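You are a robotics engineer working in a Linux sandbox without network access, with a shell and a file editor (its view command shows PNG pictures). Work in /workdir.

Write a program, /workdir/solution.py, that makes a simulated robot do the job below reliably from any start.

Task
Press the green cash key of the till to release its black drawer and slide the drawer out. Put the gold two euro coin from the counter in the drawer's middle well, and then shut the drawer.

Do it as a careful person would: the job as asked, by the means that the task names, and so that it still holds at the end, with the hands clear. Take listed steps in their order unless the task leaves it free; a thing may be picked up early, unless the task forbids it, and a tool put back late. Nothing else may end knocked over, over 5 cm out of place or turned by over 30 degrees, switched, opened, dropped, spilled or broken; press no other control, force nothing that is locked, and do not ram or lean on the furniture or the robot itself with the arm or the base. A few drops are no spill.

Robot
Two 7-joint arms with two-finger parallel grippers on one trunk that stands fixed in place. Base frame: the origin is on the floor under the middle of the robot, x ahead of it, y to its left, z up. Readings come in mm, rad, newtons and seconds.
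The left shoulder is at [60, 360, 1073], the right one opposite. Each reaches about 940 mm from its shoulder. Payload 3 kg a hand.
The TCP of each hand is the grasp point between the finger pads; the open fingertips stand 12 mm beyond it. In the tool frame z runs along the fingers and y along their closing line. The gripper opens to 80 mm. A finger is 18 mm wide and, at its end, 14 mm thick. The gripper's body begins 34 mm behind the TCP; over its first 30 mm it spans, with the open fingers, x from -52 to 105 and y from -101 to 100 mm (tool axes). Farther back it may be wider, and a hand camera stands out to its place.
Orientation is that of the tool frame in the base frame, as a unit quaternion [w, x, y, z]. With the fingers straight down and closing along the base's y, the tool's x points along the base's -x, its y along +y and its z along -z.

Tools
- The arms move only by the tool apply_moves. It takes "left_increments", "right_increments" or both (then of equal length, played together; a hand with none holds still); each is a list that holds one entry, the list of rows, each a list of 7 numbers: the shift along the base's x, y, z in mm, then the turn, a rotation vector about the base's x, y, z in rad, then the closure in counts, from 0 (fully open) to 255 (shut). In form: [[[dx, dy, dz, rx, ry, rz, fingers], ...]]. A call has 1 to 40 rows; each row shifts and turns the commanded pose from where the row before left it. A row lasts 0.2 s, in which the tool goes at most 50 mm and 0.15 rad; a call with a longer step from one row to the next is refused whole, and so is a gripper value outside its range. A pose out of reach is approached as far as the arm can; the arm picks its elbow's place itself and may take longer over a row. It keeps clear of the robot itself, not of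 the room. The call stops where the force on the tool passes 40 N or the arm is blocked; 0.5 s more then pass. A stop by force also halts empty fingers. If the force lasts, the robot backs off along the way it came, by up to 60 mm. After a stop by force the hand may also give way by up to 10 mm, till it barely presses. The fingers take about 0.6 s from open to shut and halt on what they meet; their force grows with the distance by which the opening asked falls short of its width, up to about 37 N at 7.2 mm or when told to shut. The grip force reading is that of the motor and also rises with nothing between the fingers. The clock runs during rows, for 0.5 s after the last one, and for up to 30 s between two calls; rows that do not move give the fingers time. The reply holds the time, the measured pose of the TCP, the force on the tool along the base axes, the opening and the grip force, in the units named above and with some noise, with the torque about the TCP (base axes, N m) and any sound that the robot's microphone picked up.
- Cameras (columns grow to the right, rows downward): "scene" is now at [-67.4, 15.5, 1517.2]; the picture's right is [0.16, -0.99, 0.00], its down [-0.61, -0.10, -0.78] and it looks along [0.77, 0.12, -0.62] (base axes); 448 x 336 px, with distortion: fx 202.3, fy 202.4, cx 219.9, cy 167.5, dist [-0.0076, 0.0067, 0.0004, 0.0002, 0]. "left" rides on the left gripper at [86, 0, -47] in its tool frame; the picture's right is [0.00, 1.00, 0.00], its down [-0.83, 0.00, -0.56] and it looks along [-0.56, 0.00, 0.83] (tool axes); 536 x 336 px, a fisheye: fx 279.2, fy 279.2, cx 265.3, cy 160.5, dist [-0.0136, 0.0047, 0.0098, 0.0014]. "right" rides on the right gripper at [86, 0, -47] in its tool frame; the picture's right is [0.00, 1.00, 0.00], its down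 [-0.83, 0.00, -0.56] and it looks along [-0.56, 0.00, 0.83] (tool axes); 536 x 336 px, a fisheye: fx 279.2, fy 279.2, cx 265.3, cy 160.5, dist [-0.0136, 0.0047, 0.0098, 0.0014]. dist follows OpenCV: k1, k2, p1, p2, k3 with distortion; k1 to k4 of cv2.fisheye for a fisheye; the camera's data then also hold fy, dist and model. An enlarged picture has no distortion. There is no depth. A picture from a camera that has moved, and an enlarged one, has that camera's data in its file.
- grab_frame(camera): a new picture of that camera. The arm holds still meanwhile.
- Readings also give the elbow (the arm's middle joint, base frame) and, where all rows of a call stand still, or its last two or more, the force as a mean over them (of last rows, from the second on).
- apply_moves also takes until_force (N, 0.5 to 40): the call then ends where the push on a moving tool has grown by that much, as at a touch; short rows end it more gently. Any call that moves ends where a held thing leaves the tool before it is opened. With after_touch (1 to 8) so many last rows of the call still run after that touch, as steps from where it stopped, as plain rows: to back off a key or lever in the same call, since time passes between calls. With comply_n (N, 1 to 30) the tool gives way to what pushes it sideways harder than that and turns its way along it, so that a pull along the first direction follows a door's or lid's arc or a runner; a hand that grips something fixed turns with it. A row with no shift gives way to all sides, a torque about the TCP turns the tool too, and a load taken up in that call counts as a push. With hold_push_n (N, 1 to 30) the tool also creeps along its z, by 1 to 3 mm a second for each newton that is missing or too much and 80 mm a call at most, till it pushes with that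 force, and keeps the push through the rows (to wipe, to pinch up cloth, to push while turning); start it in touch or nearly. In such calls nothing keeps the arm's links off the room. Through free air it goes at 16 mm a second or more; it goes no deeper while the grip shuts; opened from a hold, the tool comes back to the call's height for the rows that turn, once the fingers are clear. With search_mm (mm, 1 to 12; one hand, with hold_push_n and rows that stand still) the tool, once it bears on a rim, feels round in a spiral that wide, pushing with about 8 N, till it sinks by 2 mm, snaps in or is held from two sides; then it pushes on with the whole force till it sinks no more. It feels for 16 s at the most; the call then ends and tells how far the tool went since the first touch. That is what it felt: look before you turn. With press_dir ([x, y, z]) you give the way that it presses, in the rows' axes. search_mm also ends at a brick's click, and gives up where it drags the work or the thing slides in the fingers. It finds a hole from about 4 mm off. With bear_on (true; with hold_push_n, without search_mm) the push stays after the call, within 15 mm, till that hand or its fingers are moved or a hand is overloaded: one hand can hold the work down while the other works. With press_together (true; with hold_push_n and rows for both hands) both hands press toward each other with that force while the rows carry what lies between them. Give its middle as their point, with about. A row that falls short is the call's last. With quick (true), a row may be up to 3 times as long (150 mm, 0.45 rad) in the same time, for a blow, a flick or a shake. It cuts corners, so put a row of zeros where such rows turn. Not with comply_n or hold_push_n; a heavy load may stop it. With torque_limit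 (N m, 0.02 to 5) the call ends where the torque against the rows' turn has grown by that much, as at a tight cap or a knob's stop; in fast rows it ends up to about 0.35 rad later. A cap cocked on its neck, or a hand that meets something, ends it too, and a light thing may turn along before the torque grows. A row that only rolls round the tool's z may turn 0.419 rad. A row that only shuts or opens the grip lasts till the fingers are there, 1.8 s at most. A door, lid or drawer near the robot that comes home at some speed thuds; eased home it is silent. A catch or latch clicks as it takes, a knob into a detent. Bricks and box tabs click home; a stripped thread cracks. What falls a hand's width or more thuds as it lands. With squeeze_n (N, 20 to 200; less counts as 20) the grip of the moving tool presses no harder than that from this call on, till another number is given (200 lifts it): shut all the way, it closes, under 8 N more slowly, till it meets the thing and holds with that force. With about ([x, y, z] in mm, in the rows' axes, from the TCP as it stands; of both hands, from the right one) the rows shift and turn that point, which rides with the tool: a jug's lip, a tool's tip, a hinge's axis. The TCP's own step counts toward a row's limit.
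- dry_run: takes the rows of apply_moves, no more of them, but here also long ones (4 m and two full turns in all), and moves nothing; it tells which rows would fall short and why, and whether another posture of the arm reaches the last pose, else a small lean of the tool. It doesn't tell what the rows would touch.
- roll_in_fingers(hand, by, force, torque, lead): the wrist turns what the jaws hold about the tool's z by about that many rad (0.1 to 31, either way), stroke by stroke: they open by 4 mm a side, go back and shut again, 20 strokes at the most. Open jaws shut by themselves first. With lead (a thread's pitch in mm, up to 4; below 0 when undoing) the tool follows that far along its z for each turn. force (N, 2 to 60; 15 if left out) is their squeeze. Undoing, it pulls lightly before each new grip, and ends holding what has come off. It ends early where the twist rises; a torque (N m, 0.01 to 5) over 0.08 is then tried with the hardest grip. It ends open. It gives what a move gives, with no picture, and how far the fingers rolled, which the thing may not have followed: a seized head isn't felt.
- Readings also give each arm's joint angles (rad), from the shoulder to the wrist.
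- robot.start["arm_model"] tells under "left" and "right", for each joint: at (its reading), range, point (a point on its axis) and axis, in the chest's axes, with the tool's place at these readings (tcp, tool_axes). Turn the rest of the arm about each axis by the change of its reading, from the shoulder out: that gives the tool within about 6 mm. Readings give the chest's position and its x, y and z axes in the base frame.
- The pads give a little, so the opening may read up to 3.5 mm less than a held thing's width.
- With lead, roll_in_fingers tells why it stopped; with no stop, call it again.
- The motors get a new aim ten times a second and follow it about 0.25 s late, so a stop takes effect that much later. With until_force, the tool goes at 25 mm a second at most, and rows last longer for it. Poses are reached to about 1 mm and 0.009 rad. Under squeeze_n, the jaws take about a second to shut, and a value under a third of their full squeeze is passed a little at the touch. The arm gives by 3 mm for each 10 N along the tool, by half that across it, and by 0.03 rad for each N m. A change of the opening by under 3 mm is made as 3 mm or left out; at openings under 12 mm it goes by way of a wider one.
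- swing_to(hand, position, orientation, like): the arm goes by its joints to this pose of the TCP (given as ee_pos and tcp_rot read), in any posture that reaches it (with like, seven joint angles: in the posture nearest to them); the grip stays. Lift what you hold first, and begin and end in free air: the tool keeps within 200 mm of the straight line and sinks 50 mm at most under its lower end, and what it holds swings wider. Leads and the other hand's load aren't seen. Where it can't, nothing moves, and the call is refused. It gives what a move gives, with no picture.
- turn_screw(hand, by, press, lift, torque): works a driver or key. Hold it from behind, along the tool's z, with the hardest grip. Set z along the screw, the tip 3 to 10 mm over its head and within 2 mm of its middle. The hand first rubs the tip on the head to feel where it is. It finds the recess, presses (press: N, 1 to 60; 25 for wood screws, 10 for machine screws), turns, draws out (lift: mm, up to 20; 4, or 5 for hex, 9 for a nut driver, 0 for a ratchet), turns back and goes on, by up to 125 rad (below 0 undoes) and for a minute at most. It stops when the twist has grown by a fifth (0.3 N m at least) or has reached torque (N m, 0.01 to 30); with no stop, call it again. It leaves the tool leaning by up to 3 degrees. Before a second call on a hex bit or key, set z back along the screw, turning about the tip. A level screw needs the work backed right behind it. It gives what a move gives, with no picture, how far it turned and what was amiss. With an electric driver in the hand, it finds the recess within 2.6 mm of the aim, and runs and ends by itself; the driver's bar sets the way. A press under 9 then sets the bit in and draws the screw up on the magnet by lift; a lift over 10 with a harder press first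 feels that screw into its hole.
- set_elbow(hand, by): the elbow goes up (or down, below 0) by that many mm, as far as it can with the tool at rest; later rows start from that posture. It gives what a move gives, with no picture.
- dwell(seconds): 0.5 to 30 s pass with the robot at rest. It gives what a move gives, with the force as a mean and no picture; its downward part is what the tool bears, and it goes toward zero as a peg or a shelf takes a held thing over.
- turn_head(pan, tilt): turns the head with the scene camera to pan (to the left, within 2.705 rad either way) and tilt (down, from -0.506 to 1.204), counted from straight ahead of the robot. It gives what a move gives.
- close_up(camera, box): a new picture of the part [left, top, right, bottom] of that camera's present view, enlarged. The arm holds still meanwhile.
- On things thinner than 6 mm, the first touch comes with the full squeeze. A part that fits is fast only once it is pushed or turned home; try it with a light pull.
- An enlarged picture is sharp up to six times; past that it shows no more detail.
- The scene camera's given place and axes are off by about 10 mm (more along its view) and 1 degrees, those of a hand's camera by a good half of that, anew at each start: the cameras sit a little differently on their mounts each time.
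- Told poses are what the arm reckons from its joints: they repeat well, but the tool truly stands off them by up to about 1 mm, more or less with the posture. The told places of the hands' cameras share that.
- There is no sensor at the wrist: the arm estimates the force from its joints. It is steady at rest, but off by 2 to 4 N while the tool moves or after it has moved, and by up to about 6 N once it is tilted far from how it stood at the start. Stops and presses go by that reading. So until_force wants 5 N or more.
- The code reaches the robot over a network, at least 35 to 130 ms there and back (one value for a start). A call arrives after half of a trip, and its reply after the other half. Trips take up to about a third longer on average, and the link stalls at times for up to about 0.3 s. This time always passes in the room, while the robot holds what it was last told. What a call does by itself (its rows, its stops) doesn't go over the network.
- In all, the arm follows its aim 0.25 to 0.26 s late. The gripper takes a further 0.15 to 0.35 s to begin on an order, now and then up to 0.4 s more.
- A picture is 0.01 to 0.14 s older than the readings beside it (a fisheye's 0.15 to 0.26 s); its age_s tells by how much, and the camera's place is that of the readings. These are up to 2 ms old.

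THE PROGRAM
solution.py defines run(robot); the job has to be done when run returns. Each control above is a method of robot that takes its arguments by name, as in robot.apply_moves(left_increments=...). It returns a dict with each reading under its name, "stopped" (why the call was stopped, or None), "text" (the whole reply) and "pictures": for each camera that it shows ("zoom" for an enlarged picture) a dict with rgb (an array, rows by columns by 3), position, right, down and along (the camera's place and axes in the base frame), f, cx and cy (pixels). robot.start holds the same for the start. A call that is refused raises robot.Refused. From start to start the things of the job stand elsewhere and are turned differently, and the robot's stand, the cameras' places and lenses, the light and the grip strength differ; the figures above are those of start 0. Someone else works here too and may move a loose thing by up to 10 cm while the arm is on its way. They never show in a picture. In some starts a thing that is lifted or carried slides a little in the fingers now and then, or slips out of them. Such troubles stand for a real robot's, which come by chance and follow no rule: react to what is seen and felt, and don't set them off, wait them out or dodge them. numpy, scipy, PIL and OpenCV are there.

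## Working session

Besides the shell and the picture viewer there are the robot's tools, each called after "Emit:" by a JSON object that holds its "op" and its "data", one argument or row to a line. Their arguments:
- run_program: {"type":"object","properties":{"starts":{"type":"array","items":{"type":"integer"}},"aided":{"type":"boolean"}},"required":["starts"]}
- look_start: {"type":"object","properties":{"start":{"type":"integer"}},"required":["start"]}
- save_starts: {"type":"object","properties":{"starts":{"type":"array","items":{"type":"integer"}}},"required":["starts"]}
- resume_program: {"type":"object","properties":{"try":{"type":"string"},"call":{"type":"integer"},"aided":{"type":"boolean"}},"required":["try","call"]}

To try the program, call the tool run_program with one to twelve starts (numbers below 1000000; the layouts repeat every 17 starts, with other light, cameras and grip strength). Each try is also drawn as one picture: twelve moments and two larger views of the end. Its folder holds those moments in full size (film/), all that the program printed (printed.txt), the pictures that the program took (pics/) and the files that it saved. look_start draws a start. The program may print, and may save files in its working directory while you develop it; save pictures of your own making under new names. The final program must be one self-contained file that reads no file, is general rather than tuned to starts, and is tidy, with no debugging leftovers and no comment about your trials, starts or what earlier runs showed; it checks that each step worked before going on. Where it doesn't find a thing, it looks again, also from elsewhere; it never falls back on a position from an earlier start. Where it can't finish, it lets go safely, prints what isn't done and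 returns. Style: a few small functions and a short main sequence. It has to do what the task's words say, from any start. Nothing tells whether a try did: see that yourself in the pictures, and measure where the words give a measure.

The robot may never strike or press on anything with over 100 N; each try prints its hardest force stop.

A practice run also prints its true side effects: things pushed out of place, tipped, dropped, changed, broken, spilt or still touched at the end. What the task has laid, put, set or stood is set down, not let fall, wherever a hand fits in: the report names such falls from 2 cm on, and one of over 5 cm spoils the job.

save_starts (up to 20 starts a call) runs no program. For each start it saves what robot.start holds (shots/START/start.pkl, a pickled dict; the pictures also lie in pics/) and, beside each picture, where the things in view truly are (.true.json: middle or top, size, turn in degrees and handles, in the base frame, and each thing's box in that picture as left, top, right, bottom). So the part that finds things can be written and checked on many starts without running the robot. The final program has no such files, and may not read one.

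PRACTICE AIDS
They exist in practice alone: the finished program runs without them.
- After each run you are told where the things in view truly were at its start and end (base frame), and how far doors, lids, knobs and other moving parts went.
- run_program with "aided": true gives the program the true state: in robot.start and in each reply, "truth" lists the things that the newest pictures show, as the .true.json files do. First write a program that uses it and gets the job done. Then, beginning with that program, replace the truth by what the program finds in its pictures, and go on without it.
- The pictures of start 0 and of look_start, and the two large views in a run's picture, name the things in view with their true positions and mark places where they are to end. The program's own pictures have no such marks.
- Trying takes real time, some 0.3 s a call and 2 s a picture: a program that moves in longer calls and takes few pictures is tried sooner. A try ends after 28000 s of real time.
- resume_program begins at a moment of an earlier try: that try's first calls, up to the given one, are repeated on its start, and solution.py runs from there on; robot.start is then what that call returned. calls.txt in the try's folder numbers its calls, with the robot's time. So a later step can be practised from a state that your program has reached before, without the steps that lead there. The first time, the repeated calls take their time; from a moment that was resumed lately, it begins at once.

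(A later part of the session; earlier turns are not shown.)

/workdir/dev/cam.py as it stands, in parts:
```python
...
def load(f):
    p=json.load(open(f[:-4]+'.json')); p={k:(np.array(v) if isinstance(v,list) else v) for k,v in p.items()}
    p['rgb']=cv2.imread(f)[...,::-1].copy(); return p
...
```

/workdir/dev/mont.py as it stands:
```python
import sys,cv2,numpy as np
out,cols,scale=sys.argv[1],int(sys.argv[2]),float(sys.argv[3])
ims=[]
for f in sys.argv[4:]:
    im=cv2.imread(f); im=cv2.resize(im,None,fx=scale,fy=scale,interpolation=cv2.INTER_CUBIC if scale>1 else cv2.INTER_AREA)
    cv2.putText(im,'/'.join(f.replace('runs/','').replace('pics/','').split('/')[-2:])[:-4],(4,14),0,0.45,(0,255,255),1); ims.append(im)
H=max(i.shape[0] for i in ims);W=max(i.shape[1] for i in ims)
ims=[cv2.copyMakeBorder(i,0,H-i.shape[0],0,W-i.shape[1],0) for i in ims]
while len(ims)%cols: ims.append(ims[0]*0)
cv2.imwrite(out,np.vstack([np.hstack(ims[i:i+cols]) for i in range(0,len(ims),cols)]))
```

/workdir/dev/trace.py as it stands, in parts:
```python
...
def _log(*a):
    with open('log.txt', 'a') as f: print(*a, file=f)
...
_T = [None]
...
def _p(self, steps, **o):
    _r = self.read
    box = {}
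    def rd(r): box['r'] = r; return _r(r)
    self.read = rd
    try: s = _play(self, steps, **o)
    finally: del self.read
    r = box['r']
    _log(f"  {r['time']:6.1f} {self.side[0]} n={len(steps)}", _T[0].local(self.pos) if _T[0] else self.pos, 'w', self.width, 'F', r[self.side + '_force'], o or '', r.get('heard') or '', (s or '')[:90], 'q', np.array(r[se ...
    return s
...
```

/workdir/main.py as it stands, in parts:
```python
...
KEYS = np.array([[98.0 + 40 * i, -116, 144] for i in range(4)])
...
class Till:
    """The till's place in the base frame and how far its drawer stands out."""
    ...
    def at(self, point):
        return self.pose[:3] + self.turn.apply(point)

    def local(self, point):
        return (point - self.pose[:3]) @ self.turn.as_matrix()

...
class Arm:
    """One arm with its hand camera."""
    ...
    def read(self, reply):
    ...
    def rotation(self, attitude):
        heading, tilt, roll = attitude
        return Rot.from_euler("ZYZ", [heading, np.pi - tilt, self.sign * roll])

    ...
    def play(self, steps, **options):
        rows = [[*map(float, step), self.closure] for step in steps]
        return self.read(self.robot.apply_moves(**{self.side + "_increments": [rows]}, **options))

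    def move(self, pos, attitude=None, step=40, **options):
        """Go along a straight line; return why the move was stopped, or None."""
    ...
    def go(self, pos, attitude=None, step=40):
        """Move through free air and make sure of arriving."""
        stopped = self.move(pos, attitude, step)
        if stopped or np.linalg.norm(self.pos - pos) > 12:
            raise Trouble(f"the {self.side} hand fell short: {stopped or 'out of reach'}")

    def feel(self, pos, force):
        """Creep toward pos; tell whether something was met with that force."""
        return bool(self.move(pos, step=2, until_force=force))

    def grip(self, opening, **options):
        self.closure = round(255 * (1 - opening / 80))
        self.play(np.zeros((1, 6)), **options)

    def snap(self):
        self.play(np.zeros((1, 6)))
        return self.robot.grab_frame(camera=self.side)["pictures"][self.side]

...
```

View /workdir/pics/s7.png

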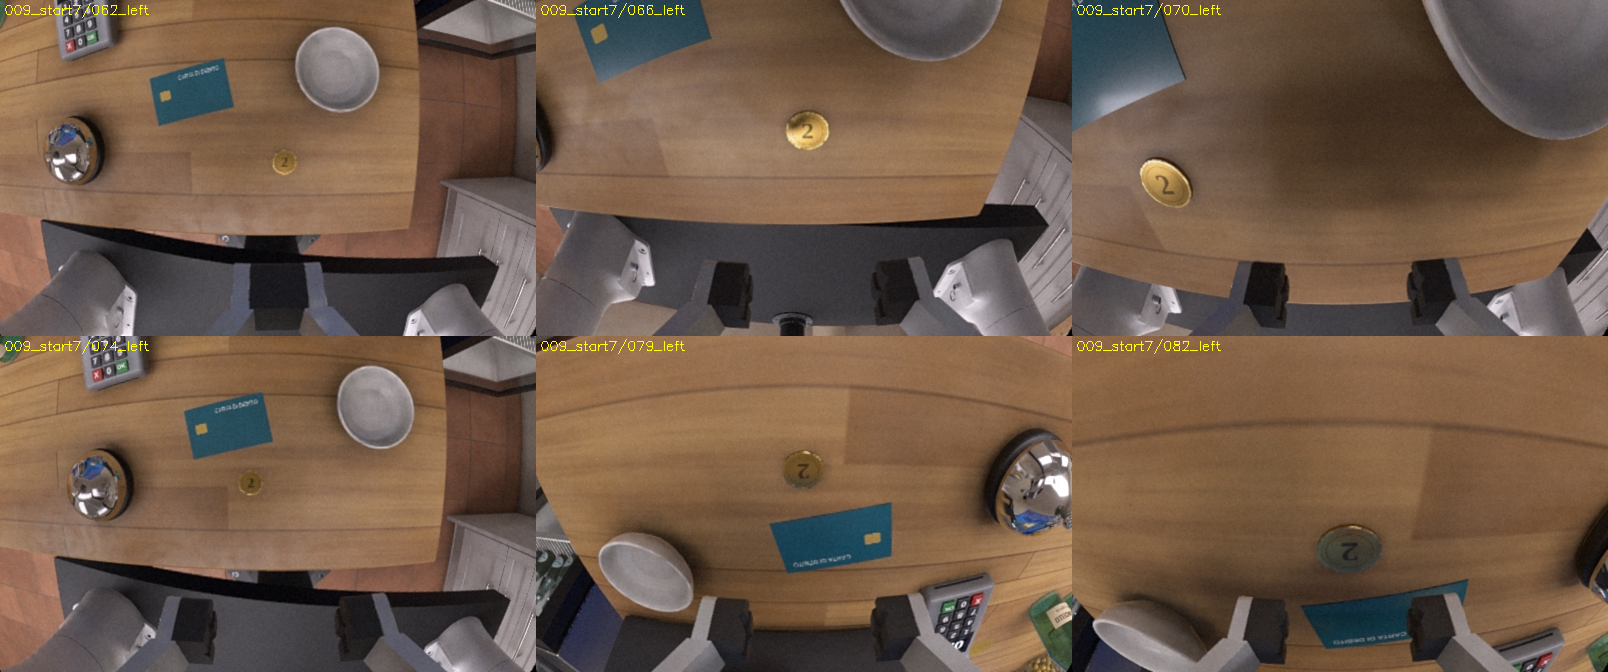

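```bash
cd /workdir && P=runs/009_start9/pics; python dev/mont.py pics/s9.png 3 1 $P/049_left.png $P/067_left.png $P/104_left.png $P/107_left.png $P/112_left.png $P/116_left.png; grep '^  ' runs/009_start9/log.txt | grep ' n=' | cut -c1-200
```

```text
     3.7 r n=9 [-274.  -635.6  419.8] w 80.0 F [-1.1, 1.4, 2.8]    q [ 0.2 -0.4 -0.3  1.8 -0.1  1.7 -0. ] el [   8. -396. 1393.]
     5.3 l n=5 [-75.9 -38.6 333.4] w 80.0 F [-2.0, 1.3, 0.8]    q [ 0.2 -0.2  0.1  2.   0.   1.1 -0. ] el [  68.  349. 1399.]
     6.0 l n=1 [-75.9 -38.2 333.3] w 80.0 F [-1.9, 0.6, 0.8]    q [ 0.2 -0.2  0.1  2.   0.   1.1 -0. ] el [  68.  349. 1399.]
     9.5 l n=14 [ 56.8 -35.  274.4] w 80.0 F [-1.0, 0.9, 2.5]    q [ 0.1  0.3  0.1  1.7  0.   0.5 -1.7] el [ 243.  331. 1342.]
    10.3 l n=1 [ 56.4 -34.6 274.1] w 80.0 F [-0.7, 1.2, 2.6]    q [ 0.1  0.3  0.1  1.7  0.   0.5 -1.7] el [ 242.  331. 1343.]
    13.0 l n=10 [ 42.4 -92.3 313.8] w 80.0 F [-0.6, 1.9, 0.7]    q [ 0.   0.3  0.3  1.7 -0.3  0.2 -2.5] el [ 238.  332. 1345.]
    13.8 l n=1 [ 42.4 -92.4 313.7] w 80.0 F [-1.1, 1.5, 0.7]    q [ 0.   0.3  0.3  1.7 -0.3  0.2 -2.5] el [ 238.  332. 1345.]
    15.5 l n=4 [  79.4 -108.   228.9] w 80.0 F [-2.8, 2.0, -0.4]    q [ 0.   0.6  0.3  1.6 -0.5  0.1 -2.8] el [ 293.  330. 1300.]
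    16.2 l n=1 [  79.5 -108.3  228.9] w 80.0 F [-3.0, 2.4, 0.3]    q [ 0.   0.6  0.3  1.6 -0.5  0.1 -2.8] el [ 294.  330. 1299.]
    18.1 l n=1 [  80.3 -108.7  228.2] w 0.0 F [-2.9, 2.1, 0.3]    q [ 0.   0.6  0.3  1.6 -0.5  0.1 -2.8] el [ 293.  330. 1299.]
    19.7 l n=5 [-70.2   0.7 215.3] w 0.0 F [1.1, 0.6, 1.0]    q [ 0.3  0.1 -0.1  2.2 -0.8  0.3 -2.1] el [ 157.  339. 1384.]
    21.7 l n=7 [-71.6  -0.1  29.2] w 0.0 F [-0.1, 0.1, 1.4]    q [ 0.5  0.5 -0.3  2.  -1.9  0.1 -1. ] el [ 263.  290. 1319.]
    24.5 l n=14 [-71.4  -0.2  14. ] w 0.0 F [0.4, 1.2, 1.1] {'until_force': 7}  stopped in row 11 (left hand): the force on the tool changed by as much as was asked; the  q [ 0.4  0.5 -0.3  2.  -1.9  
    26.2 l n=6 [-71.1   0.1 215.9] w 0.0 F [-0.2, -1.0, -0.1]    q [ 0.4  0.1 -0.2  2.2 -0.8  0.3 -2.1] el [ 156.  338. 1384.]
    27.0 l n=1 [-71.   -0.2 215.8] w 0.0 F [0.0, -0.6, 0.2]    q [ 0.4  0.1 -0.2  2.2 -0.8  0.3 -2.1] el [ 156.  338. 1384.]
    28.7 l n=5 [  76.5 -115.2  222. ] w 0.0 F [-1.9, 2.2, -0.3]    q [ 0.1  0.6  0.2  1.6 -0.4  0.2 -2.8] el [ 292.  321. 1300.]
    29.9 l n=3 [  95.5 -115.5  176.6] w 0.0 F [-1.3, 0.7, 0.8]    q [ 0.1  0.7  0.2  1.5 -0.4  0.1 -2.8] el [ 316.  316. 1270.]
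    33.1 l n=13 [  95.6 -115.3  158.1] w 0.0 F [-1.0, 0.5, 1.6] {'until_force': 8} click stopped in row 13 (left hand): the force on the tool changed by as much as was asked; the  q [ 0.1  0.7  0.2  1
    34.3 l n=2 [  75.7 -114.5  222.2] w 0.0 F [-0.1, 1.4, 0.5]    q [ 0.1  0.6  0.2  1.6 -0.4  0.2 -2.8] el [ 292.  323. 1300.]
    38.0 l n=16 [-60.7  -1.  232.1] w 0.0 F [-0.4, -0.5, 1.1]    q [ 1.6  0.5 -1.4  2.4  0.1 -0.3 -1.1] el [ 139.  196. 1344.]
    39.0 l n=1 [-60.7  -1.1 232.1] w 20.0 F [-0.6, -0.4, 1.3]    q [ 1.6  0.5 -1.4  2.4  0.1 -0.3 -1.1] el [ 139.  196. 1344.]
    40.5 l n=4 [-49.7   0.2  90.1] w 20.0 F [-1.0, 1.9, 0.0]    q [ 1.2  0.8 -0.9  2.3  0.2 -0.6 -1. ] el [ 219.  153. 1269.]
    41.7 l n=3 [-35.5   0.   70.8] w 20.0 F [-0.3, 1.8, 1.5]    q [ 1.1  0.8 -0.9  2.3  0.2 -0.6 -0.9] el [ 235.  147. 1248.]
    44.4 l n=11 [-19.2  -0.5  71.3] w 20.0 F [-1.3, 1.9, 1.9] {'until_force': 6}  stopped in row 11 (left hand): the force on the tool changed by as much as was asked; the  q [ 1.1  0.8 -0.8  2.2  0.1
    45.6 l n=1 [-19.5  -0.5  71. ] w 9.6 F [-1.2, 1.1, 1.6]    q [ 1.1  0.8 -0.9  2.2  0.1 -0.5 -0.9] el [ 245.  152. 1244.]
    47.5 l n=7 [-27.1  -0.7  70.9] w 9.5 F [11.2, 0.3, 1.7] {'until_force': 26}   q [ 1.1  0.8 -0.9  2.2  0.2 -0.6 -0.9] el [ 241.  150. 1246.]
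    48.7 l n=12 [-46.5  -0.2  71.1] w 9.6 F [0.1, 2.9, -6.7]    q [ 1.2  0.9 -1.   2.3  0.1 -0.6 -0.8] el [ 224.  134. 1243.]
    50.3 l n=1 [-46.8  -0.6  71.6] w 21.6 F [-1.1, 1.3, -0.3]    q [ 1.2  0.9 -1.   2.3  0.1 -0.6 -0.8] el [ 223.  134. 1243.]
    51.3 l n=2 [-71.9  -0.7  84.8] w 21.6 F [-1.2, 0.7, 0.3]    q [ 1.3  0.8 -1.   2.4  0.1 -0.6 -0.8] el [ 198.  129. 1258.]
    52.6 l n=4 [-72.3  -1.4 235.2] w 21.6 F [-0.8, 0.3, 1.1]    q [ 1.7  0.5 -1.5  2.4  0.  -0.3 -1. ] el [ 126.  191. 1345.]
    56.2 l n=15 [-130.1   20.5  215.9] w 21.6 F [-0.4, 0.0, -0.5]    q [ 2.5  0.2 -2.3  2.4 -0.1  0.3 -2.7] el [  92.  305. 1393.]
    57.0 l n=1 [-130.    20.5  216. ] w 21.6 F [-0.4, 0.2, -0.4]    q [ 2.5  0.2 -2.3  2.4 -0.1  0.3 -2.7] el [  92.  305. 1393.]
    58.2 l n=3 [-24.3  58.9 215.7] w 21.6 F [-1.5, -0.4, 0.4]    q [ 2.4 -0.2 -2.2  2.1 -1.   0.3 -2.1] el [ 189.  398. 1371.]
    59.0 l n=1 [-24.2  59.7 215.2] w 21.6 F [-0.9, -0.2, 1.0]    q [ 2.4 -0.2 -2.3  2.1 -1.   0.3 -2.1] el [ 189.  397. 1371.]
    62.4 l n=14 [-82.1  -0.3 230.5] w 21.6 F [0.5, -0.1, 0.9]    q [ 2.4 -0.  -2.2  2.2 -1.9  0.3  0.5] el [ 145.  347. 1388.]
    63.2 l n=1 [-82.2  -0.3 230.3] w 21.6 F [0.3, -0.2, 1.1]    q [ 2.4 -0.  -2.2  2.2 -1.9  0.3  0.5] el [ 146.  348. 1388.]
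    64.5 l n=4 [-73.7  -0.7  90.7] w 21.6 F [-2.1, 0.0, 0.6]    q [ 2.5 -0.4 -2.2  2.2 -2.4  0.7  0.7] el [ 243.  416. 1338.]
    65.9 l n=4 [-58.4   0.7  71.6] w 21.6 F [-1.7, -0.4, 0.5]    q [ 2.5 -0.6 -2.2  2.2 -2.4  0.7  0.7] el [ 265.  439. 1315.]
    68.7 l n=11 [-37.2  -1.2  70.8] w 21.6 F [-2.3, 0.5, 0.9] {'until_force': 6} click  q [ 2.5 -0.6 -2.2  2.1 -2.4  0.7  0.6] el [ 278.  444. 1301.]
    69.8 l n=1 [-37.2  -1.   70.8] w 0.0 F [-2.0, 0.5, 1.0]    q [ 2.5 -0.6 -2.2  2.1 -2.4  0.7  0.6] el [ 278.  444. 1301.]
    71.0 l n=1 [-37.2  -1.   70.8] w 22.0 F [-2.2, 0.6, 1.0]    q [ 2.5 -0.6 -2.2  2.1 -2.4  0.7  0.6] el [ 278.  444. 1301.]
    72.0 l n=2 [-62.6  -0.5  81.5] w 22.0 F [1.0, 1.4, 1.9]    q [ 2.4 -0.5 -2.2  2.2 -2.4  0.7  0.7] el [ 257.  435. 1322.]
    73.3 l n=4 [-63.   -0.1 232.9] w 22.0 F [-0.8, 0.3, -1.0]    q [ 2.3 -0.1 -2.1  2.2 -1.9  0.3  0.4] el [ 164.  369. 1383.]
    76.9 l n=15 [-130.2   19.6  214.6] w 22.0 F [-0.3, 0.7, 0.1]    q [ 2.5  0.2 -2.3  2.4 -0.2  0.3 -2.6] el [  92.  306. 1394.]
    77.7 l n=1 [-130.1   19.8  214.7] w 22.0 F [-0.5, 0.8, 0.3]    q [ 2.5  0.2 -2.3  2.4 -0.2  0.3 -2.6] el [  93.  306. 1394.]
    79.1 l n=4 [  1.6  60.2 214.7] w 22.0 F [-0.9, 0.5, 0.9]    q [ 2.4 -0.3 -2.3  2.  -1.1  0.4 -2.1] el [ 211.  415. 1357.]
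    79.8 l n=1 [  1.6  60.3 214.6] w 22.0 F [-0.6, 1.0, 0.6]    q [ 2.4 -0.3 -2.3  2.  -1.1  0.4 -2.1] el [ 211.  414. 1357.]
    81.1 l n=1 [  1.6  60.4 214.6] w 0.0 F [-0.5, 1.0, 0.5]    q [ 2.4 -0.3 -2.3  2.  -1.1  0.4 -2.1] el [ 211.  414. 1357.]
    82.7 l n=5 [  75.4 -114.5  222.3] w 0.0 F [-3.2, 1.8, 2.0]    q [ 2.7 -0.8 -2.2  1.5 -1.2  0.5 -2.4] el [ 323.  411. 1260.]
    83.8 l n=3 [  95.7 -116.   175.9] w 0.0 F [-1.1, 0.0, 0.6]    q [ 2.7 -0.9 -2.2  1.4 -1.4  0.5 -2.4] el [ 346.  414. 1220.]
    86.8 l n=13 [  95.7 -115.   159.4] w 0.0 F [-0.5, -0.8, 2.4] {'until_force': 8} click stopped in row 12 (left hand): the force on the tool changed by as much as was asked; the  q [ 2.7 -1.  -2.2  
    87.8 l n=2 [  76.1 -114.7  222.2] w 0.0 F [-1.5, 2.0, 0.1]    q [ 2.6 -0.9 -2.1  1.5 -1.4  0.6 -2.4] el [ 330.  429. 1243.]
    91.7 l n=16 [-59.6   0.4 232.1] w 0.0 F [-0.3, 1.3, 0.2]    q [ 2.2 -0.2 -2.   2.2 -1.9  0.4  0.4] el [ 169.  381. 1380.]
    92.8 l n=1 [-59.5   0.3 232. ] w 20.0 F [-0.1, 1.3, 0.0]    q [ 2.2 -0.2 -2.   2.2 -1.9  0.4  0.4] el [ 169.  381. 1380.]
    94.4 l n=4 [-49.9  -0.1  90.6] w 20.0 F [0.2, 0.6, 1.3]    q [ 2.4 -0.6 -2.1  2.2 -2.3  0.7  0.6] el [ 261.  445. 1316.]
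    95.7 l n=4 [-35.9   0.8  71.7] w 20.0 F [-0.9, 0.5, 1.6]    q [ 2.4 -0.7 -2.2  2.1 -2.4  0.7  0.6] el [ 279.  454. 1296.]
    98.5 l n=11 [-19.2   0.1  71.2] w 20.0 F [-1.4, 0.6, 1.8] {'until_force': 6}  stopped in row 11 (left hand): the force on the tool changed by as much as was asked; the  q [ 2.5 -0.7 -2.2  2.1 -2.4
    99.7 l n=1 [-19.2  -0.8  71.5] w 9.9 F [-0.9, 0.3, 2.5]    q [ 2.5 -0.7 -2.2  2.1 -2.4  0.7  0.6] el [ 288.  455. 1287.]
   101.6 l n=7 [-27.8  -0.9  71.4] w 9.8 F [8.6, -0.9, 2.2] {'until_force': 26}   q [ 2.5 -0.7 -2.2  2.1 -2.4  0.7  0.6] el [ 283.  455. 1291.]
   104.6 l n=12 [-122.9   -0.1   71.6] w 9.8 F [0.9, 2.3, 5.0]    q [ 2.3 -0.4 -2.   2.4 -2.4  0.8  0.8] el [ 231.  430. 1342.]
   106.2 l n=1 [-123.    -0.4   71.3] w 21.8 F [-0.1, 1.0, 1.6]    q [ 2.3 -0.4 -2.   2.4 -2.4  0.8  0.8] el [ 231.  430. 1342.]
   107.1 l n=2 [-147.3   -0.6   82.2] w 21.8 F [-0.1, 1.2, 0.9]    q [ 2.3 -0.3 -2.   2.4 -2.3  0.7  0.8] el [ 206.  415. 1360.]
   108.5 l n=4 [-147.2   -0.1  233. ] w 21.8 F [-0.8, 1.6, 0.6]    q [ 2.1  0.4 -2.   2.3 -2.1  0.   0.9] el [  74.  242. 1377.]
   112.5 l n=15 [-130.5   20.3  214.2] w 21.8 F [-0.3, 1.2, 0.3]    q [ 2.6  0.2 -2.4  2.4 -0.2  0.3 -2.6] el [  95.  315. 1395.]
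   113.3 l n=1 [-130.5   20.3  214.5] w 21.8 F [-0.4, 1.0, 0.1]    q [ 2.6  0.2 -2.4  2.4 -0.2  0.3 -2.6] el [  95.  315. 1395.]
   114.5 l n=1 [-130.5   20.2  214.5] w 0.0 F [-0.3, 1.1, 0.1]    q [ 2.6  0.2 -2.4  2.4 -0.2  0.3 -2.6] el [  95.  315. 1395.]
   115.7 l n=3 [-68.   -0.3 145.5] w 0.0 F [-0.7, -2.7, -0.1]    q [ 2.5 -0.4 -2.2  2.  -0.6  0.7 -2.4] el [ 228.  402. 1350.]
   117.1 l n=4 [-67.7  -0.3  90.1] w 0.0 F [-0.2, 0.4, 1.3]    q [ 2.5 -0.5 -2.2  2.  -0.8  0.7 -2.3] el [ 257.  419. 1327.]
   120.8 l n=16 [-194.8    0.4   91.5] w 0.0 F [1.1, -0.8, 2.2]    q [ 2.1 -0.1 -1.8  2.5 -0.4  0.4 -2.4] el [ 153.  359. 1386.]
   122.0 l n=3 [-179.5    0.4  146.3] w 0.0 F [-1.2, -0.4, -0.2]    q [ 2.2  0.2 -1.9  2.4  0.1  0.6 -2.8] el [ 105.  290. 1389.]
   123.2 l n=3 [-244.7   20.   216. ] w 0.0 F [0.2, 0.4, 0.3]    q [ 2.7  0.6 -2.3  2.7  0.5  0.4 -3. ] el [ -45.  243. 1359.]
   123.9 l n=1 [-244.8   20.   215.6] w 0.0 F [0.0, 0.3, 0.1]    q [ 2.7  0.6 -2.3  2.7  0.5  0.4 -3. ] el [ -45.  242. 1359.]
   125.6 l n=5 [-428.6   -0.4  218.9] w 0.0 F [1.7, 1.4, 0.4]    q [ 2.9  1.7 -2.2  2.9  1.   1.3 -3.1] el [-227.  206. 1092.]
   126.3 l n=1 [-429.    -0.1  218.8] w 0.0 F [1.0, 1.0, 0.9]    q [ 2.9  1.6 -2.2  2.9  1.   1.3 -3.1] el [-227.  205. 1094.]
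   127.8 l n=1 [-429.    -0.1  218.8] w 41.9 F [1.2, 1.1, 0.6]    q [ 2.9  1.6 -2.2  2.9  1.   1.3 -3.1] el [-227.  205. 1094.]
   129.1 l n=4 [-420.7  -17.7  110.4] w 41.9 F [-0.7, -1.1, 0.1]    q [ 2.6  1.3 -1.9  2.8  1.1  1.4 -3.2] el [-155.  149. 1198.]
   129.9 l n=1 [-420.4  -17.3  110.6] w 41.9 F [-0.9, -1.4, -0.1]    q [ 2.6  1.3 -1.9  2.8  1.1  1.4 -3.2] el [-156.  149. 1198.]
   130.9 l n=2 [-420.6  -17.1  134.3] w 41.9 F [0.0, -1.3, -1.6]    q [ 2.6  1.3 -2.   2.8  1.1  1.4 -3.2] el [-156.  151. 1202.]
   132.3 l n=4 [-429.5   40.3  220.3] w 41.9 F [0.6, -0.2, -0.9]    q [ 2.9  1.7 -2.2  3.   1.   1.3 -3.2] el [-229.  208. 1083.]
   133.1 l n=1 [-429.5   40.   220.1] w 41.9 F [0.5, -0.1, -0.7]    q [ 2.9  1.7 -2.2  3.   1.   1.3 -3.2] el [-229.  207. 1083.]
   134.1 l n=1 [-429.5   40.   220.1] w 41.9 F [0.4, 0.2, -0.8]    q [ 2.9  1.7 -2.2  3.   1.   1.3 -3.2] el [-229.  207. 1083.]
   136.7 l n=13 [-415.2  156.5  141.2] w 41.9 F [1.0, -1.2, 0.5]    q [ 2.3  1.7 -2.1  3.   1.1  1.7 -2.8] el [ -96.   73. 1068.]
   137.8 l n=3 [-422.5  156.4  200.5] w 41.9 F [-0.2, 0.9, -2.2]    q [ 2.2  1.5 -2.3  2.9  0.8  1.7 -2.5] el [ -82.   74. 1143.]
   139.0 l n=3 [-422.8  156.3  280.6] w 41.9 F [-0.2, -0.3, -1.2]    q [ 2.1  1.4 -2.5  2.7  0.6  1.8 -2.5] el [ -63.   77. 1178.]
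```

View /workdir/pics/s9.png

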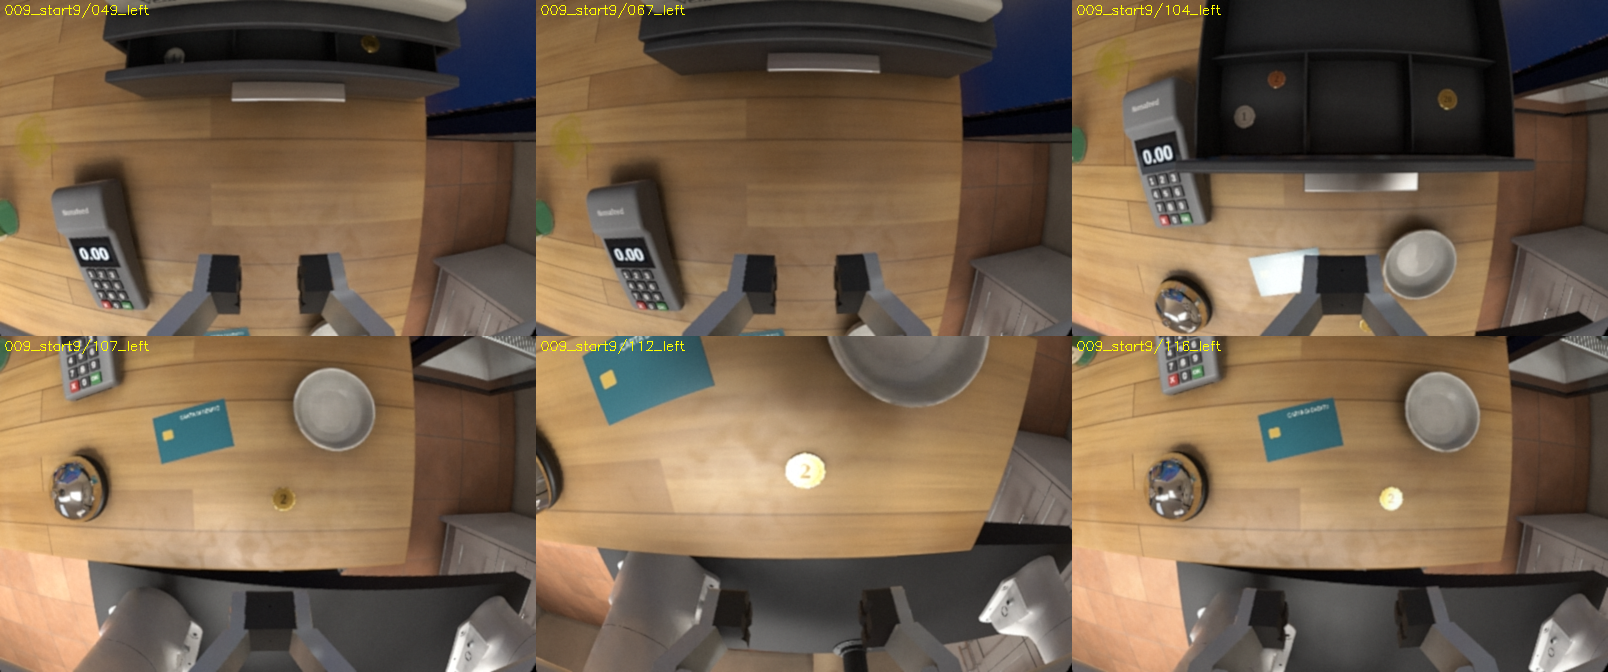

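```bash
cd /workdir && for s in 13 1; do echo == $s; awk '/> pull_tab/{f=1} f' runs/009_start$s/log.txt | grep -E ' n=|^>' | cut -c1-170 | sed 's/stopped in row \([0-9]*\).*; the /STOP\1/' | head -64 | grep -v 'n=1 .*w \(0.0\|21\|22\|41\|42\)'; done; python - <<'E'
import pickle
s=pickle.load(open('shots/0/start.pkl','rb'))
m=s['arm_model']['right']
print(type(m), m if not isinstance(m,dict) else {k:v for k,v in m.items()})
E
```

```text
== 13
> pull_tab
    40.7 r n=16 [-60.6   1.  232.4] w 0.0 F [1.6, 0.9, -0.9]    q [ 1.7  0.7 -1.3  2.  -0.6  0.1 -0.2] el [ 119. -135. 1302.]
    41.7 r n=1 [-60.5   0.7 232.3] w 19.9 F [1.6, 0.8, -0.8]    q [ 1.7  0.7 -1.3  2.  -0.6  0.1 -0.2] el [ 119. -135. 1302.]
    43.3 r n=4 [-49.2   0.4  90.5] w 19.9 F [0.6, -0.1, -1.3]    q [ 1.5  1.  -1.2  1.9 -0.5 -0.1  0. ] el [ 144.  -76. 1210.]
    44.5 r n=3 [-36.2   0.   71.1] w 19.9 F [1.8, 1.5, -1.7]    q [ 1.5  1.1 -1.1  1.9 -0.5 -0.1  0. ] el [ 157.  -71. 1190.]
    47.2 r n=12 [-22.6  -0.1  72.3] w 19.9 F [1.2, 0.3, -0.2] {'until_force': 6}  stopped in row 10 (right hand): the force on the tool changed by as much as was asked; t
    48.5 r n=1 [-23.3  -0.2  69.8] w 9.4 F [-0.8, -0.1, 0.0]    q [ 1.5  1.1 -1.1  1.9 -0.5 -0.1  0. ] el [ 168.  -73. 1186.]
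    50.5 r n=7 [-27.5  -0.7  70.3] w 8.6 F [19.8, 4.4, 0.1] {'until_force': 26}   q [ 1.5  1.1 -1.1  1.9 -0.5 -0.1  0. ] el [ 165.  -72. 1187.]
    51.5 r n=12 [-49.3   0.2  71.9] w 0.0 F [0.4, 2.1, -1.3]   STOP2commanded pose is now the q [ 1.5  1.1 -1.
    54.0 r n=2 [-74.2  -0.1  83.7] w 22.1 F [-0.1, 2.2, -0.6]    q [ 1.6  1.1 -1.2  2.  -0.5 -0.1  0. ] el [ 120.  -67. 1203.]
    56.2 r n=4 [-74.1   1.4 233.6] w 22.1 F [1.6, 0.2, -0.9]    q [ 1.7  0.7 -1.3  2.  -0.6  0.1 -0.2] el [ 107. -137. 1306.]
> measure_drawer
    60.0 r n=15 [-129.8   19.   215.8] w 22.1 F [1.4, 0.4, -0.5]    q [ 1.2  0.3 -0.6  1.9 -0.4  0.6 -2.1] el [ 154. -235. 1360.]
> withdraw
    62.4 r n=4 [-161.8   18.5  266. ] w 22.1 F [1.2, -0.4, 0.1]    q [ 1.3  0.1 -0.6  1.9 -0.5  0.8 -2.1] el [ 135. -267. 1377.]
    63.6 r n=3 [-161.7   18.7  346.6] w 22.1 F [1.1, -1.0, 0.4]    q [ 1.3  0.1 -0.5  1.8 -0.4  0.9 -2.1] el [ 129. -283. 1383.]
== 1
> pull_tab
    41.2 r n=16 [-58.9   0.8 232. ] w 0.0 F [0.0, 4.1, 0.1]    q [ 1.5  0.7 -1.1  1.8 -0.6  0.1 -0.2] el [ 143. -138. 1297.]
    42.4 r n=1 [-58.5   0.4 232.3] w 20.1 F [0.3, 3.5, -0.3]    q [ 1.5  0.7 -1.1  1.8 -0.6  0.1 -0.2] el [ 143. -138. 1297.]
    43.8 r n=4 [-50.8  -0.1  90.4] w 20.1 F [1.7, 4.8, -2.1]    q [ 1.5  1.  -1.1  1.8 -0.5 -0.1 -0. ] el [ 158.  -76. 1201.]
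    45.2 r n=4 [-35.7   0.3  71. ] w 20.1 F [3.0, 4.7, -0.6]    q [ 1.4  1.1 -1.1  1.8 -0.5 -0.1 -0. ] el [ 174.  -75. 1184.]
    47.7 r n=11 [-22.8   0.3  72.1] w 20.1 F [2.9, 4.0, -0.7] {'until_force': 6}  stopped in row 9 (right hand): the force on the tool changed by as much as was asked; th
    49.0 r n=1 [-22.9  -0.9  70.9] w 9.9 F [2.1, 1.3, -0.8]    q [ 1.4  1.1 -1.1  1.7 -0.5 -0.1 -0. ] el [ 185.  -78. 1180.]
    50.8 r n=6 [-27.2  -1.   70.8] w 9.9 F [22.5, 8.9, -0.5] {'until_force': 26}   q [ 1.4  1.1 -1.1  1.7 -0.5 -0.1 -0. ] el [ 179.  -74. 1178.]
    53.8 r n=12 [-130.7   -1.    71.1] w 9.9 F [2.9, 1.6, -0.4]    q [ 1.8  1.1 -1.2  2.1 -0.5 -0.2  0. ] el [  83.  -58. 1196.]
    56.0 r n=2 [-155.5   -0.9   83.4] w 21.9 F [0.5, 4.8, -2.1]    q [ 1.8  1.1 -1.3  2.2 -0.5 -0.2  0. ] el [  57.  -62. 1206.]
    57.4 r n=4 [-156.2   -0.4  234. ] w 21.9 F [2.4, 3.7, -1.1]    q [ 2.   0.7 -1.4  2.1 -0.6  0.  -0.2] el [  50. -138. 1313.]
> measure_drawer
    61.1 r n=15 [-130.1   20.4  213.5] w 21.9 F [0.8, 2.2, -0.3]    q [ 1.2  0.3 -0.5  1.8 -0.3  0.6 -2.2] el [ 163. -215. 1347.]
> hook_drawer
    64.6 r n=3 [-74.1  -0.2 143.7] w 0.0 F [1.5, 2.6, -0.6]    q [ 0.9  0.6 -0.3  1.5  0.1  0.8 -2.6] el [ 228. -186. 1293.]
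    66.0 r n=4 [-74.3   0.2  91.1] w 0.0 F [2.1, 3.1, 0.5]    q [ 0.9  0.7 -0.3  1.6  0.1  0.7 -2.6] el [ 238. -177. 1277.]
    69.6 r n=15 [-194.9   -1.2   91.5] w 0.0 F [3.0, 1.4, -1.6]    q [ 1.1  0.4 -0.4  2.  -0.   0.6 -2.4] el [ 172. -207. 1339.]
    70.8 r n=3 [-179.3   -0.1  146.5] w 0.0 F [0.6, 2.8, 0.0]    q [ 1.1  0.3 -0.4  1.9 -0.1  0.7 -2.4] el [ 169. -222. 1348.]
> measure_drawer
    72.1 r n=3 [-243.8   19.6  215. ] w 0.0 F [0.7, 2.6, -1.2]    q [ 1.3  0.1 -0.4  2.1 -0.6  0.6 -1.9] el [ 121. -278. 1383.]
> stow_coin
> search_counter
    74.6 r n=5 [-431.1   -0.8  219.7] w 0.0 F [2.8, 1.6, -1.1]    q [ 1.4 -0.3 -0.3  2.5 -0.7  0.9 -1.7] el [  81. -388. 1398.]
> free_attitude
> pick_coin
    78.5 r n=4 [-420.9  -19.   110.7] w 42.0 F [0.3, 2.4, -1.1]    q [ 1.5 -0.1 -0.5  2.5 -0.1  0.7 -2.2] el [ 104. -322. 1394.]
    80.6 r n=2 [-421.3  -20.1   39.5] w 42.0 F [0.9, 1.1, -0.8]    q [ 1.5  0.1 -0.5  2.5  0.1  0.6 -2.3] el [ 108. -264. 1381.]
    82.7 r n=2 [-421.3  -20.1   19.4] w 42.0 F [0.8, 0.0, -0.2]    q [ 1.6  0.2 -0.6  2.5  0.2  0.5 -2.4] el [ 105. -243. 1375.]
    84.6 r n=8 [-422.   -20.4   12.2] w 42.0 F [-0.2, 0.0, -0.6] {'until_force': 6}  stopped in row 6 (right hand): the force on the tool changed by as much as was asked;
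    86.3 r n=1 [-422.   -20.4   12.2] w 24.3 F [0.1, -0.4, -0.6]    q [ 1.5  0.2 -0.5  2.5  0.2  0.5 -2.4] el [ 106. -237. 1372.]
    88.1 r n=6 [-421.8  -20.1   46.4] w 24.3 F [-0.8, 0.3, -2.2]    q [ 1.6  0.1 -0.6  2.5  0.1  0.6 -2.3] el [ 106. -269. 1383.]
> lay_coin
    89.3 r n=3 [-421.7  -20.3   80.3] w 24.3 F [-1.6, 1.8, -0.5]    q [ 1.5 -0.  -0.6  2.5 -0.   0.7 -2.2] el [ 106. -299. 1391.]
    90.5 r n=3 [-422.2    0.2  119.7] w 24.3 F [1.9, 1.1, -0.9]    q [ 1.5 -0.1 -0.5  2.4 -0.   0.8 -2.2] el [ 104. -311. 1393.]
    93.5 r n=12 [-145.9    0.3  119.5] w 24.3 F [-0.6, 0.3, 1.0]    q [ 1.1  0.6 -0.6  1.6  0.4  1.1 -2.7] el [ 196. -168. 1300.]
    95.3 r n=6 [-143.5   -0.5   36.6] w 24.3 F [0.2, 0.3, 0.7]    q [ 1.1  0.7 -0.5  1.6  0.4  0.9 -2.8] el [ 211. -148. 1270.]
    97.8 r n=10 [-144.8    0.5   26.2] w 24.3 F [-0.4, 3.0, 0.0] {'until_force': 6}  stopped in row 9 (right hand): the force on the tool changed by as much as was asked;
    98.8 r n=1 [-144.7    0.3   26.2] w 36.3 F [-0.2, 2.9, -0.3]    q [ 1.1  0.7 -0.5  1.7  0.4  0.9 -2.8] el [ 213. -145. 1266.]
> rise
   100.6 r n=6 [-144.9   -0.8  134.3] w 36.3 F [-0.5, 2.0, 0.7]    q [ 1.1  0.6 -0.6  1.6  0.3  1.1 -2.7] el [ 195. -173. 1304.]
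> coin_in_well
   101.8 r n=3 [-150.7    0.5  173.8] w 36.3 F [2.3, 3.0, 1.5]    q [ 1.3  0.4 -0.7  1.8  0.1  0.7 -2.6] el [ 154. -195. 1339.]
   102.6 r n=1 [-151.     0.8  173.7] w 36.3 F [2.3, 2.9, 1.2]    q [ 1.3  0.4 -0.7  1.8  0.1  0.7 -2.6] el [ 154. -194. 1338.]
> shut_drawer
> push_drawer
   106.1 r n=4 [-254.3  -78.2  175.1] w 0.0 F [1.6, 4.5, 0.8]    q [ 1.7 -0.1 -1.   2.4 -1.   0.5 -1.7] el [ 130. -352. 1392.]
   107.7 r n=5 [-253.8  -78.    69.8] w 0.0 F [0.9, 2.5, -0.6]    q [ 1.7  0.3 -1.   2.4 -1.   0.1 -1.6] el [ 120. -225. 1364.]
   113.1 r n=24 [-44.7 -78.3  69.6] w 0.0 F [2.7, 2.0, -1.3]    q [ 0.8  0.6 -0.3  1.9 -0.4  0.2 -2.2] el [ 247. -204. 1290.]
   117.6 r n=22 [-13.9 -78.5  70.3] w 0.0 F [2.1, 1.6, -1.3] {'until_force': 10} click stopped in row 19 (right hand): the force on the tool changed by as much as was ask
   118.6 r n=2 [-48.7 -78.2  70.2] w 0.0 F [2.1, 4.4, -0.4]    q [ 0.8  0.6 -0.3  1.9 -0.5  0.2 -2.2] el [ 247. -208. 1293.]
   119.8 r n=3 [-48.8 -78.4 174.7] w 0.0 F [2.7, 4.4, -0.3]    q [ 0.7  0.4 -0.2  1.8 -0.4  0.4 -2.3] el [ 219. -242. 1333.]
> measure_drawer
   121.0 r n=3 [-30.3  19.2 214.8] w 0.0 F [1.5, 0.2, -0.7]    q [ 0.8  0.6 -0.2  1.4 -0.3  0.7 -2.4] el [ 237. -201. 1296.]
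> withdraw
<class 'dict'> {'at': [0.39951, -0.1679, 0.12689, 1.57272, 0.02147, 1.73486, 0.52779], 'range': [[-2.86234, 2.86234], [-1.72788, 1.72788], [-2.86234, 2.86234], [0.10472, 3.03687], [-2.86234, 2.86234], [-0.57596, 3.12414], [-3.64774, 2.07694]], 'point': [[60.0, -360.0, 0.0], [60.0, -360.0, 0.0], [11.4, -380.5, 311.6], [81.6, -339.5, 325.2], [396.3, -153.9, 469.5], [396.3, -153.9, 469.5], [472.3, -109.5, 362.5]], 'axis': [[0.0, 0.0, 1.0], [-0.389, 0.9213, 0.0], [-0.1539, -0.065, 0.9859], [-0.5008, 0.8653, -0.0212], [0.852, 0.4972, 0.1638], [-0.504, 0.8637, 0.0], [0.0004, 0.0003, -1.0]], 'slides': [False, False, False, False, False, False, False], 'tcp': [472.4, -109.5, 262.5], 'tool_axes': [[-1.0, -0.0005, -0.0004], [-0.0005, 1.0, 0.0003], [0.0004, 0.0003, -1.0]]}
```

```bash
cd /workdir && for s in 13 1; do grep -E 'choose_arm|fit_till' runs/009_start$s/log.txt | tail -2| cut -c1-220; grep -A4 '> feel_counter' runs/009_start$s/log.txt | cut -c1-80; sed -n 26,34p runs/009_start$s/calls.txt | cut -c1-120; done; cat dev/base.py | head -60
```

```text
= fit_till Till(key=[ 823.8 -114.2  995.2] tab=[725.2   9.9 917.2] yaw=-0.0785) [2.568, 1.253, 1.046, -0.005, -0.005, -0.002] 0.46728672088868145 (0.0s)
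= choose_arm <<run_path>.Arm object at 0x7ff325b21310> Till(key=[ 823.8 -114.2  995.2] tab=[725.2   9.9 917.2] yaw=-0.0785) (0.3s)
> feel_counter
    18.7 r n=1 [  79.1 -123.8  229.8] w 0.0 F [0.4, 0.8, -0.5]    q [ 0.   0.5  
    20.5 r n=5 [-71.4   0.3 214.4] w 0.0 F [0.6, 1.0, 0.3]    q [ 0.6  0.3 -0.  
    22.6 r n=7 [-70.3   0.2  29.2] w 0.0 F [1.5, -1.0, -0.1]    q [ 0.7  0.6 -0.
    25.4 r n=14 [-70.5  -0.3  14.4] w 0.0 F [2.0, 0.5, 0.8] {'until_force': 7}  
26 40.7 s apply_moves
27 41.7 s apply_moves
28 43.3 s apply_moves
29 44.5 s apply_moves
30 47.2 s apply_moves
31 48.5 s apply_moves
32 50.5 s apply_moves
33 51.5 s apply_moves
34 52.8 s apply_moves
= fit_till Till(key=[844.5 -33.2 994.3] tab=[728.6  74.9 916.3] yaw=0.0705) [0.676, 2.489, -7.973, -0.002, 0.004, -0.002] 0.3475463452764205 (0.0s)
= choose_arm <<run_path>.Arm object at 0x7f07923e5450> Till(key=[844.5 -33.2 994.3] tab=[728.6  74.9 916.3] yaw=0.0705) (0.3s)
> feel_counter
    18.1 r n=1 [  80.  -122.5  228.9] w 0.0 F [2.2, 2.6, -1.3]    q [ 0.1  0.6  
    20.5 r n=5 [-70.   -1.2 214.5] w 0.0 F [2.3, 2.4, -1.1]    q [ 0.6  0.4  0. 
    23.3 r n=7 [-71.6   0.9  29.2] w 0.0 F [4.1, 2.7, -1.7]    q [ 0.7  0.7 -0.1
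    26.0 r n=14 [-71.2   0.1  15.3] w 0.0 F [1.3, 2.1, 0.2] {'until_force': 7}  
26 41.2 s apply_moves
27 42.4 s apply_moves
28 43.8 s apply_moves
29 45.2 s apply_moves
30 47.7 s apply_moves
31 49.0 s apply_moves
32 50.8 s apply_moves
33 53.8 s apply_moves
34 55.0 s apply_moves
import numpy as np, cv2, pickle
from scipy.spatial.transform import Rotation as Rot

def tool(heading, tilt=0.0, roll=0.0):
    down = Rot.from_quat([0, 1, 0, 0])
    return Rot.from_euler('z', heading) * Rot.from_euler('y', -tilt) * down * Rot.from_euler('z', roll)

class Arm:
    def __init__(s, robot, side):
        s.robot, s.side, s.grip = robot, side, 0
        s.read(robot.start)
    def read(s, r):
        s.last = r
        s.pos = np.array(r[s.side + '_ee_pos'], float)
        s.rot = Rot.from_quat(np.roll(r[s.side + '_tcp_rot'], -1))
        s.force = np.array(r[s.side + '_force'], float)
        s.width = r[s.side + '_gripper_width']
        s.q = r[s.side + '_joint angles']
        return r
    def rows(s, pos, rot=None, step=40, turn=0.12):
        d = np.asarray(pos, float) - s.pos
        w = (rot * s.rot.inv()).as_rotvec() if rot is not None else np.zeros(3)
        n = int(max(1, np.ceil(np.linalg.norm(d) / step), np.ceil(np.linalg.norm(w) / turn)))
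        return [[*(d / n), *(w / n), s.grip]] * n
    def play(s, rows, **kw):
        rows = [[float(v) for v in r[:6]] + [int(r[6])] for r in rows]
        return s.read(s.robot.apply_moves(**{s.side + '_increments': [rows]}, **kw))
    def go(s, pos, rot=None, step=40, **kw):
        r = s.play(s.rows(pos, rot, step), **kw)
        print('go', s.side, np.round(pos, 1), '->', s.pos, 'rot err', None if rot is None else round((rot * s.rot.inv()).magnitude(), 3), s.force, s.q, r['stopped'], r['time'])
        return r
    def fingers(s, g):
        s.grip = g
        return s.play([[0] * 6 + [g]])

N = [0]
def keep(pic, name):
    N[0] += 1
    pickle.dump(pic, open(f'{N[0]:02d}_{name}.pkl', 'wb'))
    return pic
def truth(r):
    return {t['name']: t for t in r.get('truth', [])}
def project(p,X):
    X=np.asarray(X,float); c=(X-p['position'])@np.array([p['right'],p['down'],p['along']]).T
    x,y,z=c[...,0],c[...,1],c[...,2]
    if p.get('model')=='fisheye':
        r=np.hypot(x,y)+1e-9; t=np.arctan2(r,z); k=p['dist']; s=t*(1+k[0]*t**2+k[1]*t**4+k[2]*t**6+k[3]*t**8)/r
        x,y=x*s,y*s
    else:
        x,y=x/z,y/z
        if 'dist' in p:
            k=p['dist']; r2=x*x+y*y; s=1+k[0]*r2+k[1]*r2*r2+k[4]*r2**3
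            x,y=x*s+2*k[2]*x*y+k[3]*(r2+2*x*x),y*s+k[2]*(r2+2*y*y)+2*k[3]*x*y
    return np.stack([p['cx']+p['f']*x,p['cy']+p.get('fy',p['f'])*y],-1)
def ray(p,uv):
    K=np.array([[p['f'],0,p['cx']],[0,p.get('fy',p['f']),p['cy']],[0,0,1]]); uv=np.array(uv,float).reshape(-1,1,2)
    if p.get('model')=='fisheye': n=cv2.fisheye.undistortPoints(uv,K,np.array(p['dist'],float))
    else: n=cv2.undistortPoints(uv,K,np.array(p.get('dist',np.zeros(5)),float))
    d=np.c_[n.reshape(-1,2),np.ones(len(n))]@np.array([p['right'],p['down'],p['along']]); return (d/np.linalg.norm(d,axis=1)[:,None]).squeeze()
def tri(obs):
```

```bash
cd /workdir && python - <<'E'
s=open('dev/trace.py').read()
s=s.replace("""'F', r[self.side + '_force'], o or '', r.get('heard') or '', (s or '')[:90], 'q'""","""'F', r[self.side + '_force'], o or '', r.get('heard') or '', (s or '').replace('the force on the tool changed by as much as was asked', 'touch').split(';')[0][:90], 'G', r[self.side + '_gripper_force'], 'M', np.array(r[self.side + '_moment']), 'q'""")
open('dev/trace.py','w').write(s)
E
cat > dev/x1.py <<'E'

def run(robot):
    arm = Arm(robot, 'right'); arm.closure = 255
    yaw = -0.0785
    till = Till([*(np.array([823.8, -114.2, 995.2 - 0.6]) - Rot.from_euler('z', yaw).apply(KEYS[0])), yaw]); _T[0] = till
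    arm.attitude = np.array([yaw, np.radians(60), np.pi / 2])
    for tilt, roll in ((60, 30), (65, 30), (65, 45), (70, 45)):
        att = [yaw, np.radians(tilt), np.pi / 2 + np.radians(roll)]
        arm.go(till.at([-70, 0, 100]), att)
        hit = arm.feel(till.at([-70, 0, 40]), 7)
        print(tilt, roll, hit, till.local(arm.pos))
        arm.go(till.at([-70, 0, 100]))
E
cat main.py dev/trace.py dev/x1.py > solution.py
```

```text
(no output)
```

Emit:
{"op": "resume_program", "data": {
  "try": "009_start13",
  "call": 26
}}

```text
start 13: the program ran to its end; ended at 72 s after 12 calls; force stops 0; side effects: none; picture: runs/010_start13/film.png
truly, at the start (base frame, mm): cash key middle [825.0, -115.0, 994.0], slid to -0.0 (shut 0.0, open 4.0); cash drawer middle [855.0, -1.0, 884.0], slid to 0.0 (shut 0.0, open 220.0); two euro coin middle [313.0, 17.0, 851.0], turned -94.0 degrees; screw cap middle [579.0, 450.0, 1010.0], turned -94.0 degrees; drum tap middle [905.0, 311.0, 1160.0], turned to 0.0 degrees (shut 0.0, open 90.0); screw cap middle [605.0, 538.0, 1010.0], turned -94.0 degrees; card reader five key middle [503.0, 239.0, 881.0], slid to -0.0 (shut 0.0, open 2.0); card reader middle [544.0, 242.0, 876.0], turned -86.0 degrees
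truly, at the end (base frame, mm): cash key middle [825.0, -115.0, 994.0], slid to -0.0 (shut 0.0, open 4.0); cash drawer middle [855.0, -1.0, 884.0], slid to 0.0 (shut 0.0, open 220.0); two euro coin middle [313.0, 17.0, 851.0], turned -94.0 degrees; zero key middle [833.0, 1.0, 994.0], slid to -0.0 (shut 0.0, open 4.0); double zero key middle [830.0, -35.0, 994.0], slid to -0.0 (shut 0.0, open 4.0); till power switch middle [854.0, 90.0, 992.0], turned to -8.0 degrees (shut 8.0, open -8.0); one key middle [873.0, -2.0, 994.0], slid to -0.0 (shut 0.0, open 4.0); two key middle [870.0, -38.0, 994.0], slid to -0.0 (shut 0.0, open 4.0); three key middle [868.0, -74.0, 994.0], slid to -0.0 (shut 0.0, open 4.0); card key middle [864.0, -118.0, 994.0], slid to -0.0 (shut 0.0, open 4.0); four key middle [912.0, -5.0, 994.0], slid to -0.0 (shut 0.0, open 4.0); five key middle [910.0, -41.0, 994.0], slid to -0.0 (shut 0.0, open 4.0); six key middle [907.0, -76.0, 994.0], slid to -0.0 (shut 0.0, open 4.0); card reader middle [544.0, 242.0, 876.0], turned -86.0 degrees; plus key middle [904.0, -120.0, 994.0], slid to -0.0 (shut 0.0, open 4.0); dip dish middle [404.0, -39.0, 865.0], turned -94.0 degrees
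truly, parts that move: cash key slides from 0 (shut) to 4 (open) mm: -0 at the start, -0 to 3.8 on the way, -0 at the end; cash drawer slides from 0 (shut) to 220 (open) mm: 0 at the start, 0 to 0 on the way, 0 at the end; drum tap turns from 0 (shut) to 90 (open) degrees: 0 at the start, 0 to 0 on the way, 0 at the end; card reader five key slides from 0 (shut) to 2 (open) mm: -0 at the start, -0 to -0 on the way, -0 at the end; double zero key slides from 0 (shut) to 4 (open) mm: -0 at the start, -0 to -0 on the way, -0 at the end; card key slides from 0 (shut) to 4 (open) mm: -0 at the start, -0 to -0 on the way, -0 at the end; three key slides from 0 (shut) to 4 (open) mm: -0 at the start, -0 to -0 on the way, -0 at the end; zero key slides from 0 (shut) to 4 (open) mm: -0 at the start, -0 to -0 on the way, -0 at the end
60 30 True [-70.9   0.6  57.9]
65 30 True [-70.   -0.7  64.1]
65 45 True [-69.4  -0.1  53.1]
70 45 True [-69.8   0.2  59.1]
```

```bash
cd /workdir && cat > dev/x1.py <<'E'

def run(robot):
    arm = Arm(robot, 'right'); arm.closure = 255
    yaw = -0.0785
    till = Till([*(np.array([823.8, -114.2, 995.2 - 0.6]) - Rot.from_euler('z', yaw).apply(KEYS[0])), yaw]); _T[0] = till
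    arm.attitude = np.array([yaw, np.radians(60), np.pi / 2])
    att = [yaw, np.radians(70), np.pi * 0.75]
    arm.grip(44)
    arm.go(till.at([-55, 0, 90]), att)
    arm.go(till.at([-36, 0, 69.5]), step=8)
    arm.feel(till.at([-14, 0, 69.5]), 6)
    arm.snap()
    arm.grip(0, squeeze_n=20)
    arm.snap()
    robot.close_up(camera='scene', box=[150, 112, 298, 223])
    _log('att err', np.round((arm.rotation(att).inv() * arm.rot).as_rotvec() * 57.3, 1))
    for i in range(6):
        arm.play([[*till.turn.apply([-2, 0, 0]), 0, 0, 0]])
    arm.move(till.at([-122, 0, 69.5]), step=8)
    arm.snap()
    arm.grip(44)
    arm.go(arm.pos + till.turn.apply([-25, 0, 8]), step=15)
    print(open('log.txt').read())
E
cat main.py dev/trace.py dev/x1.py > solution.py
```

```text
(no output)
```

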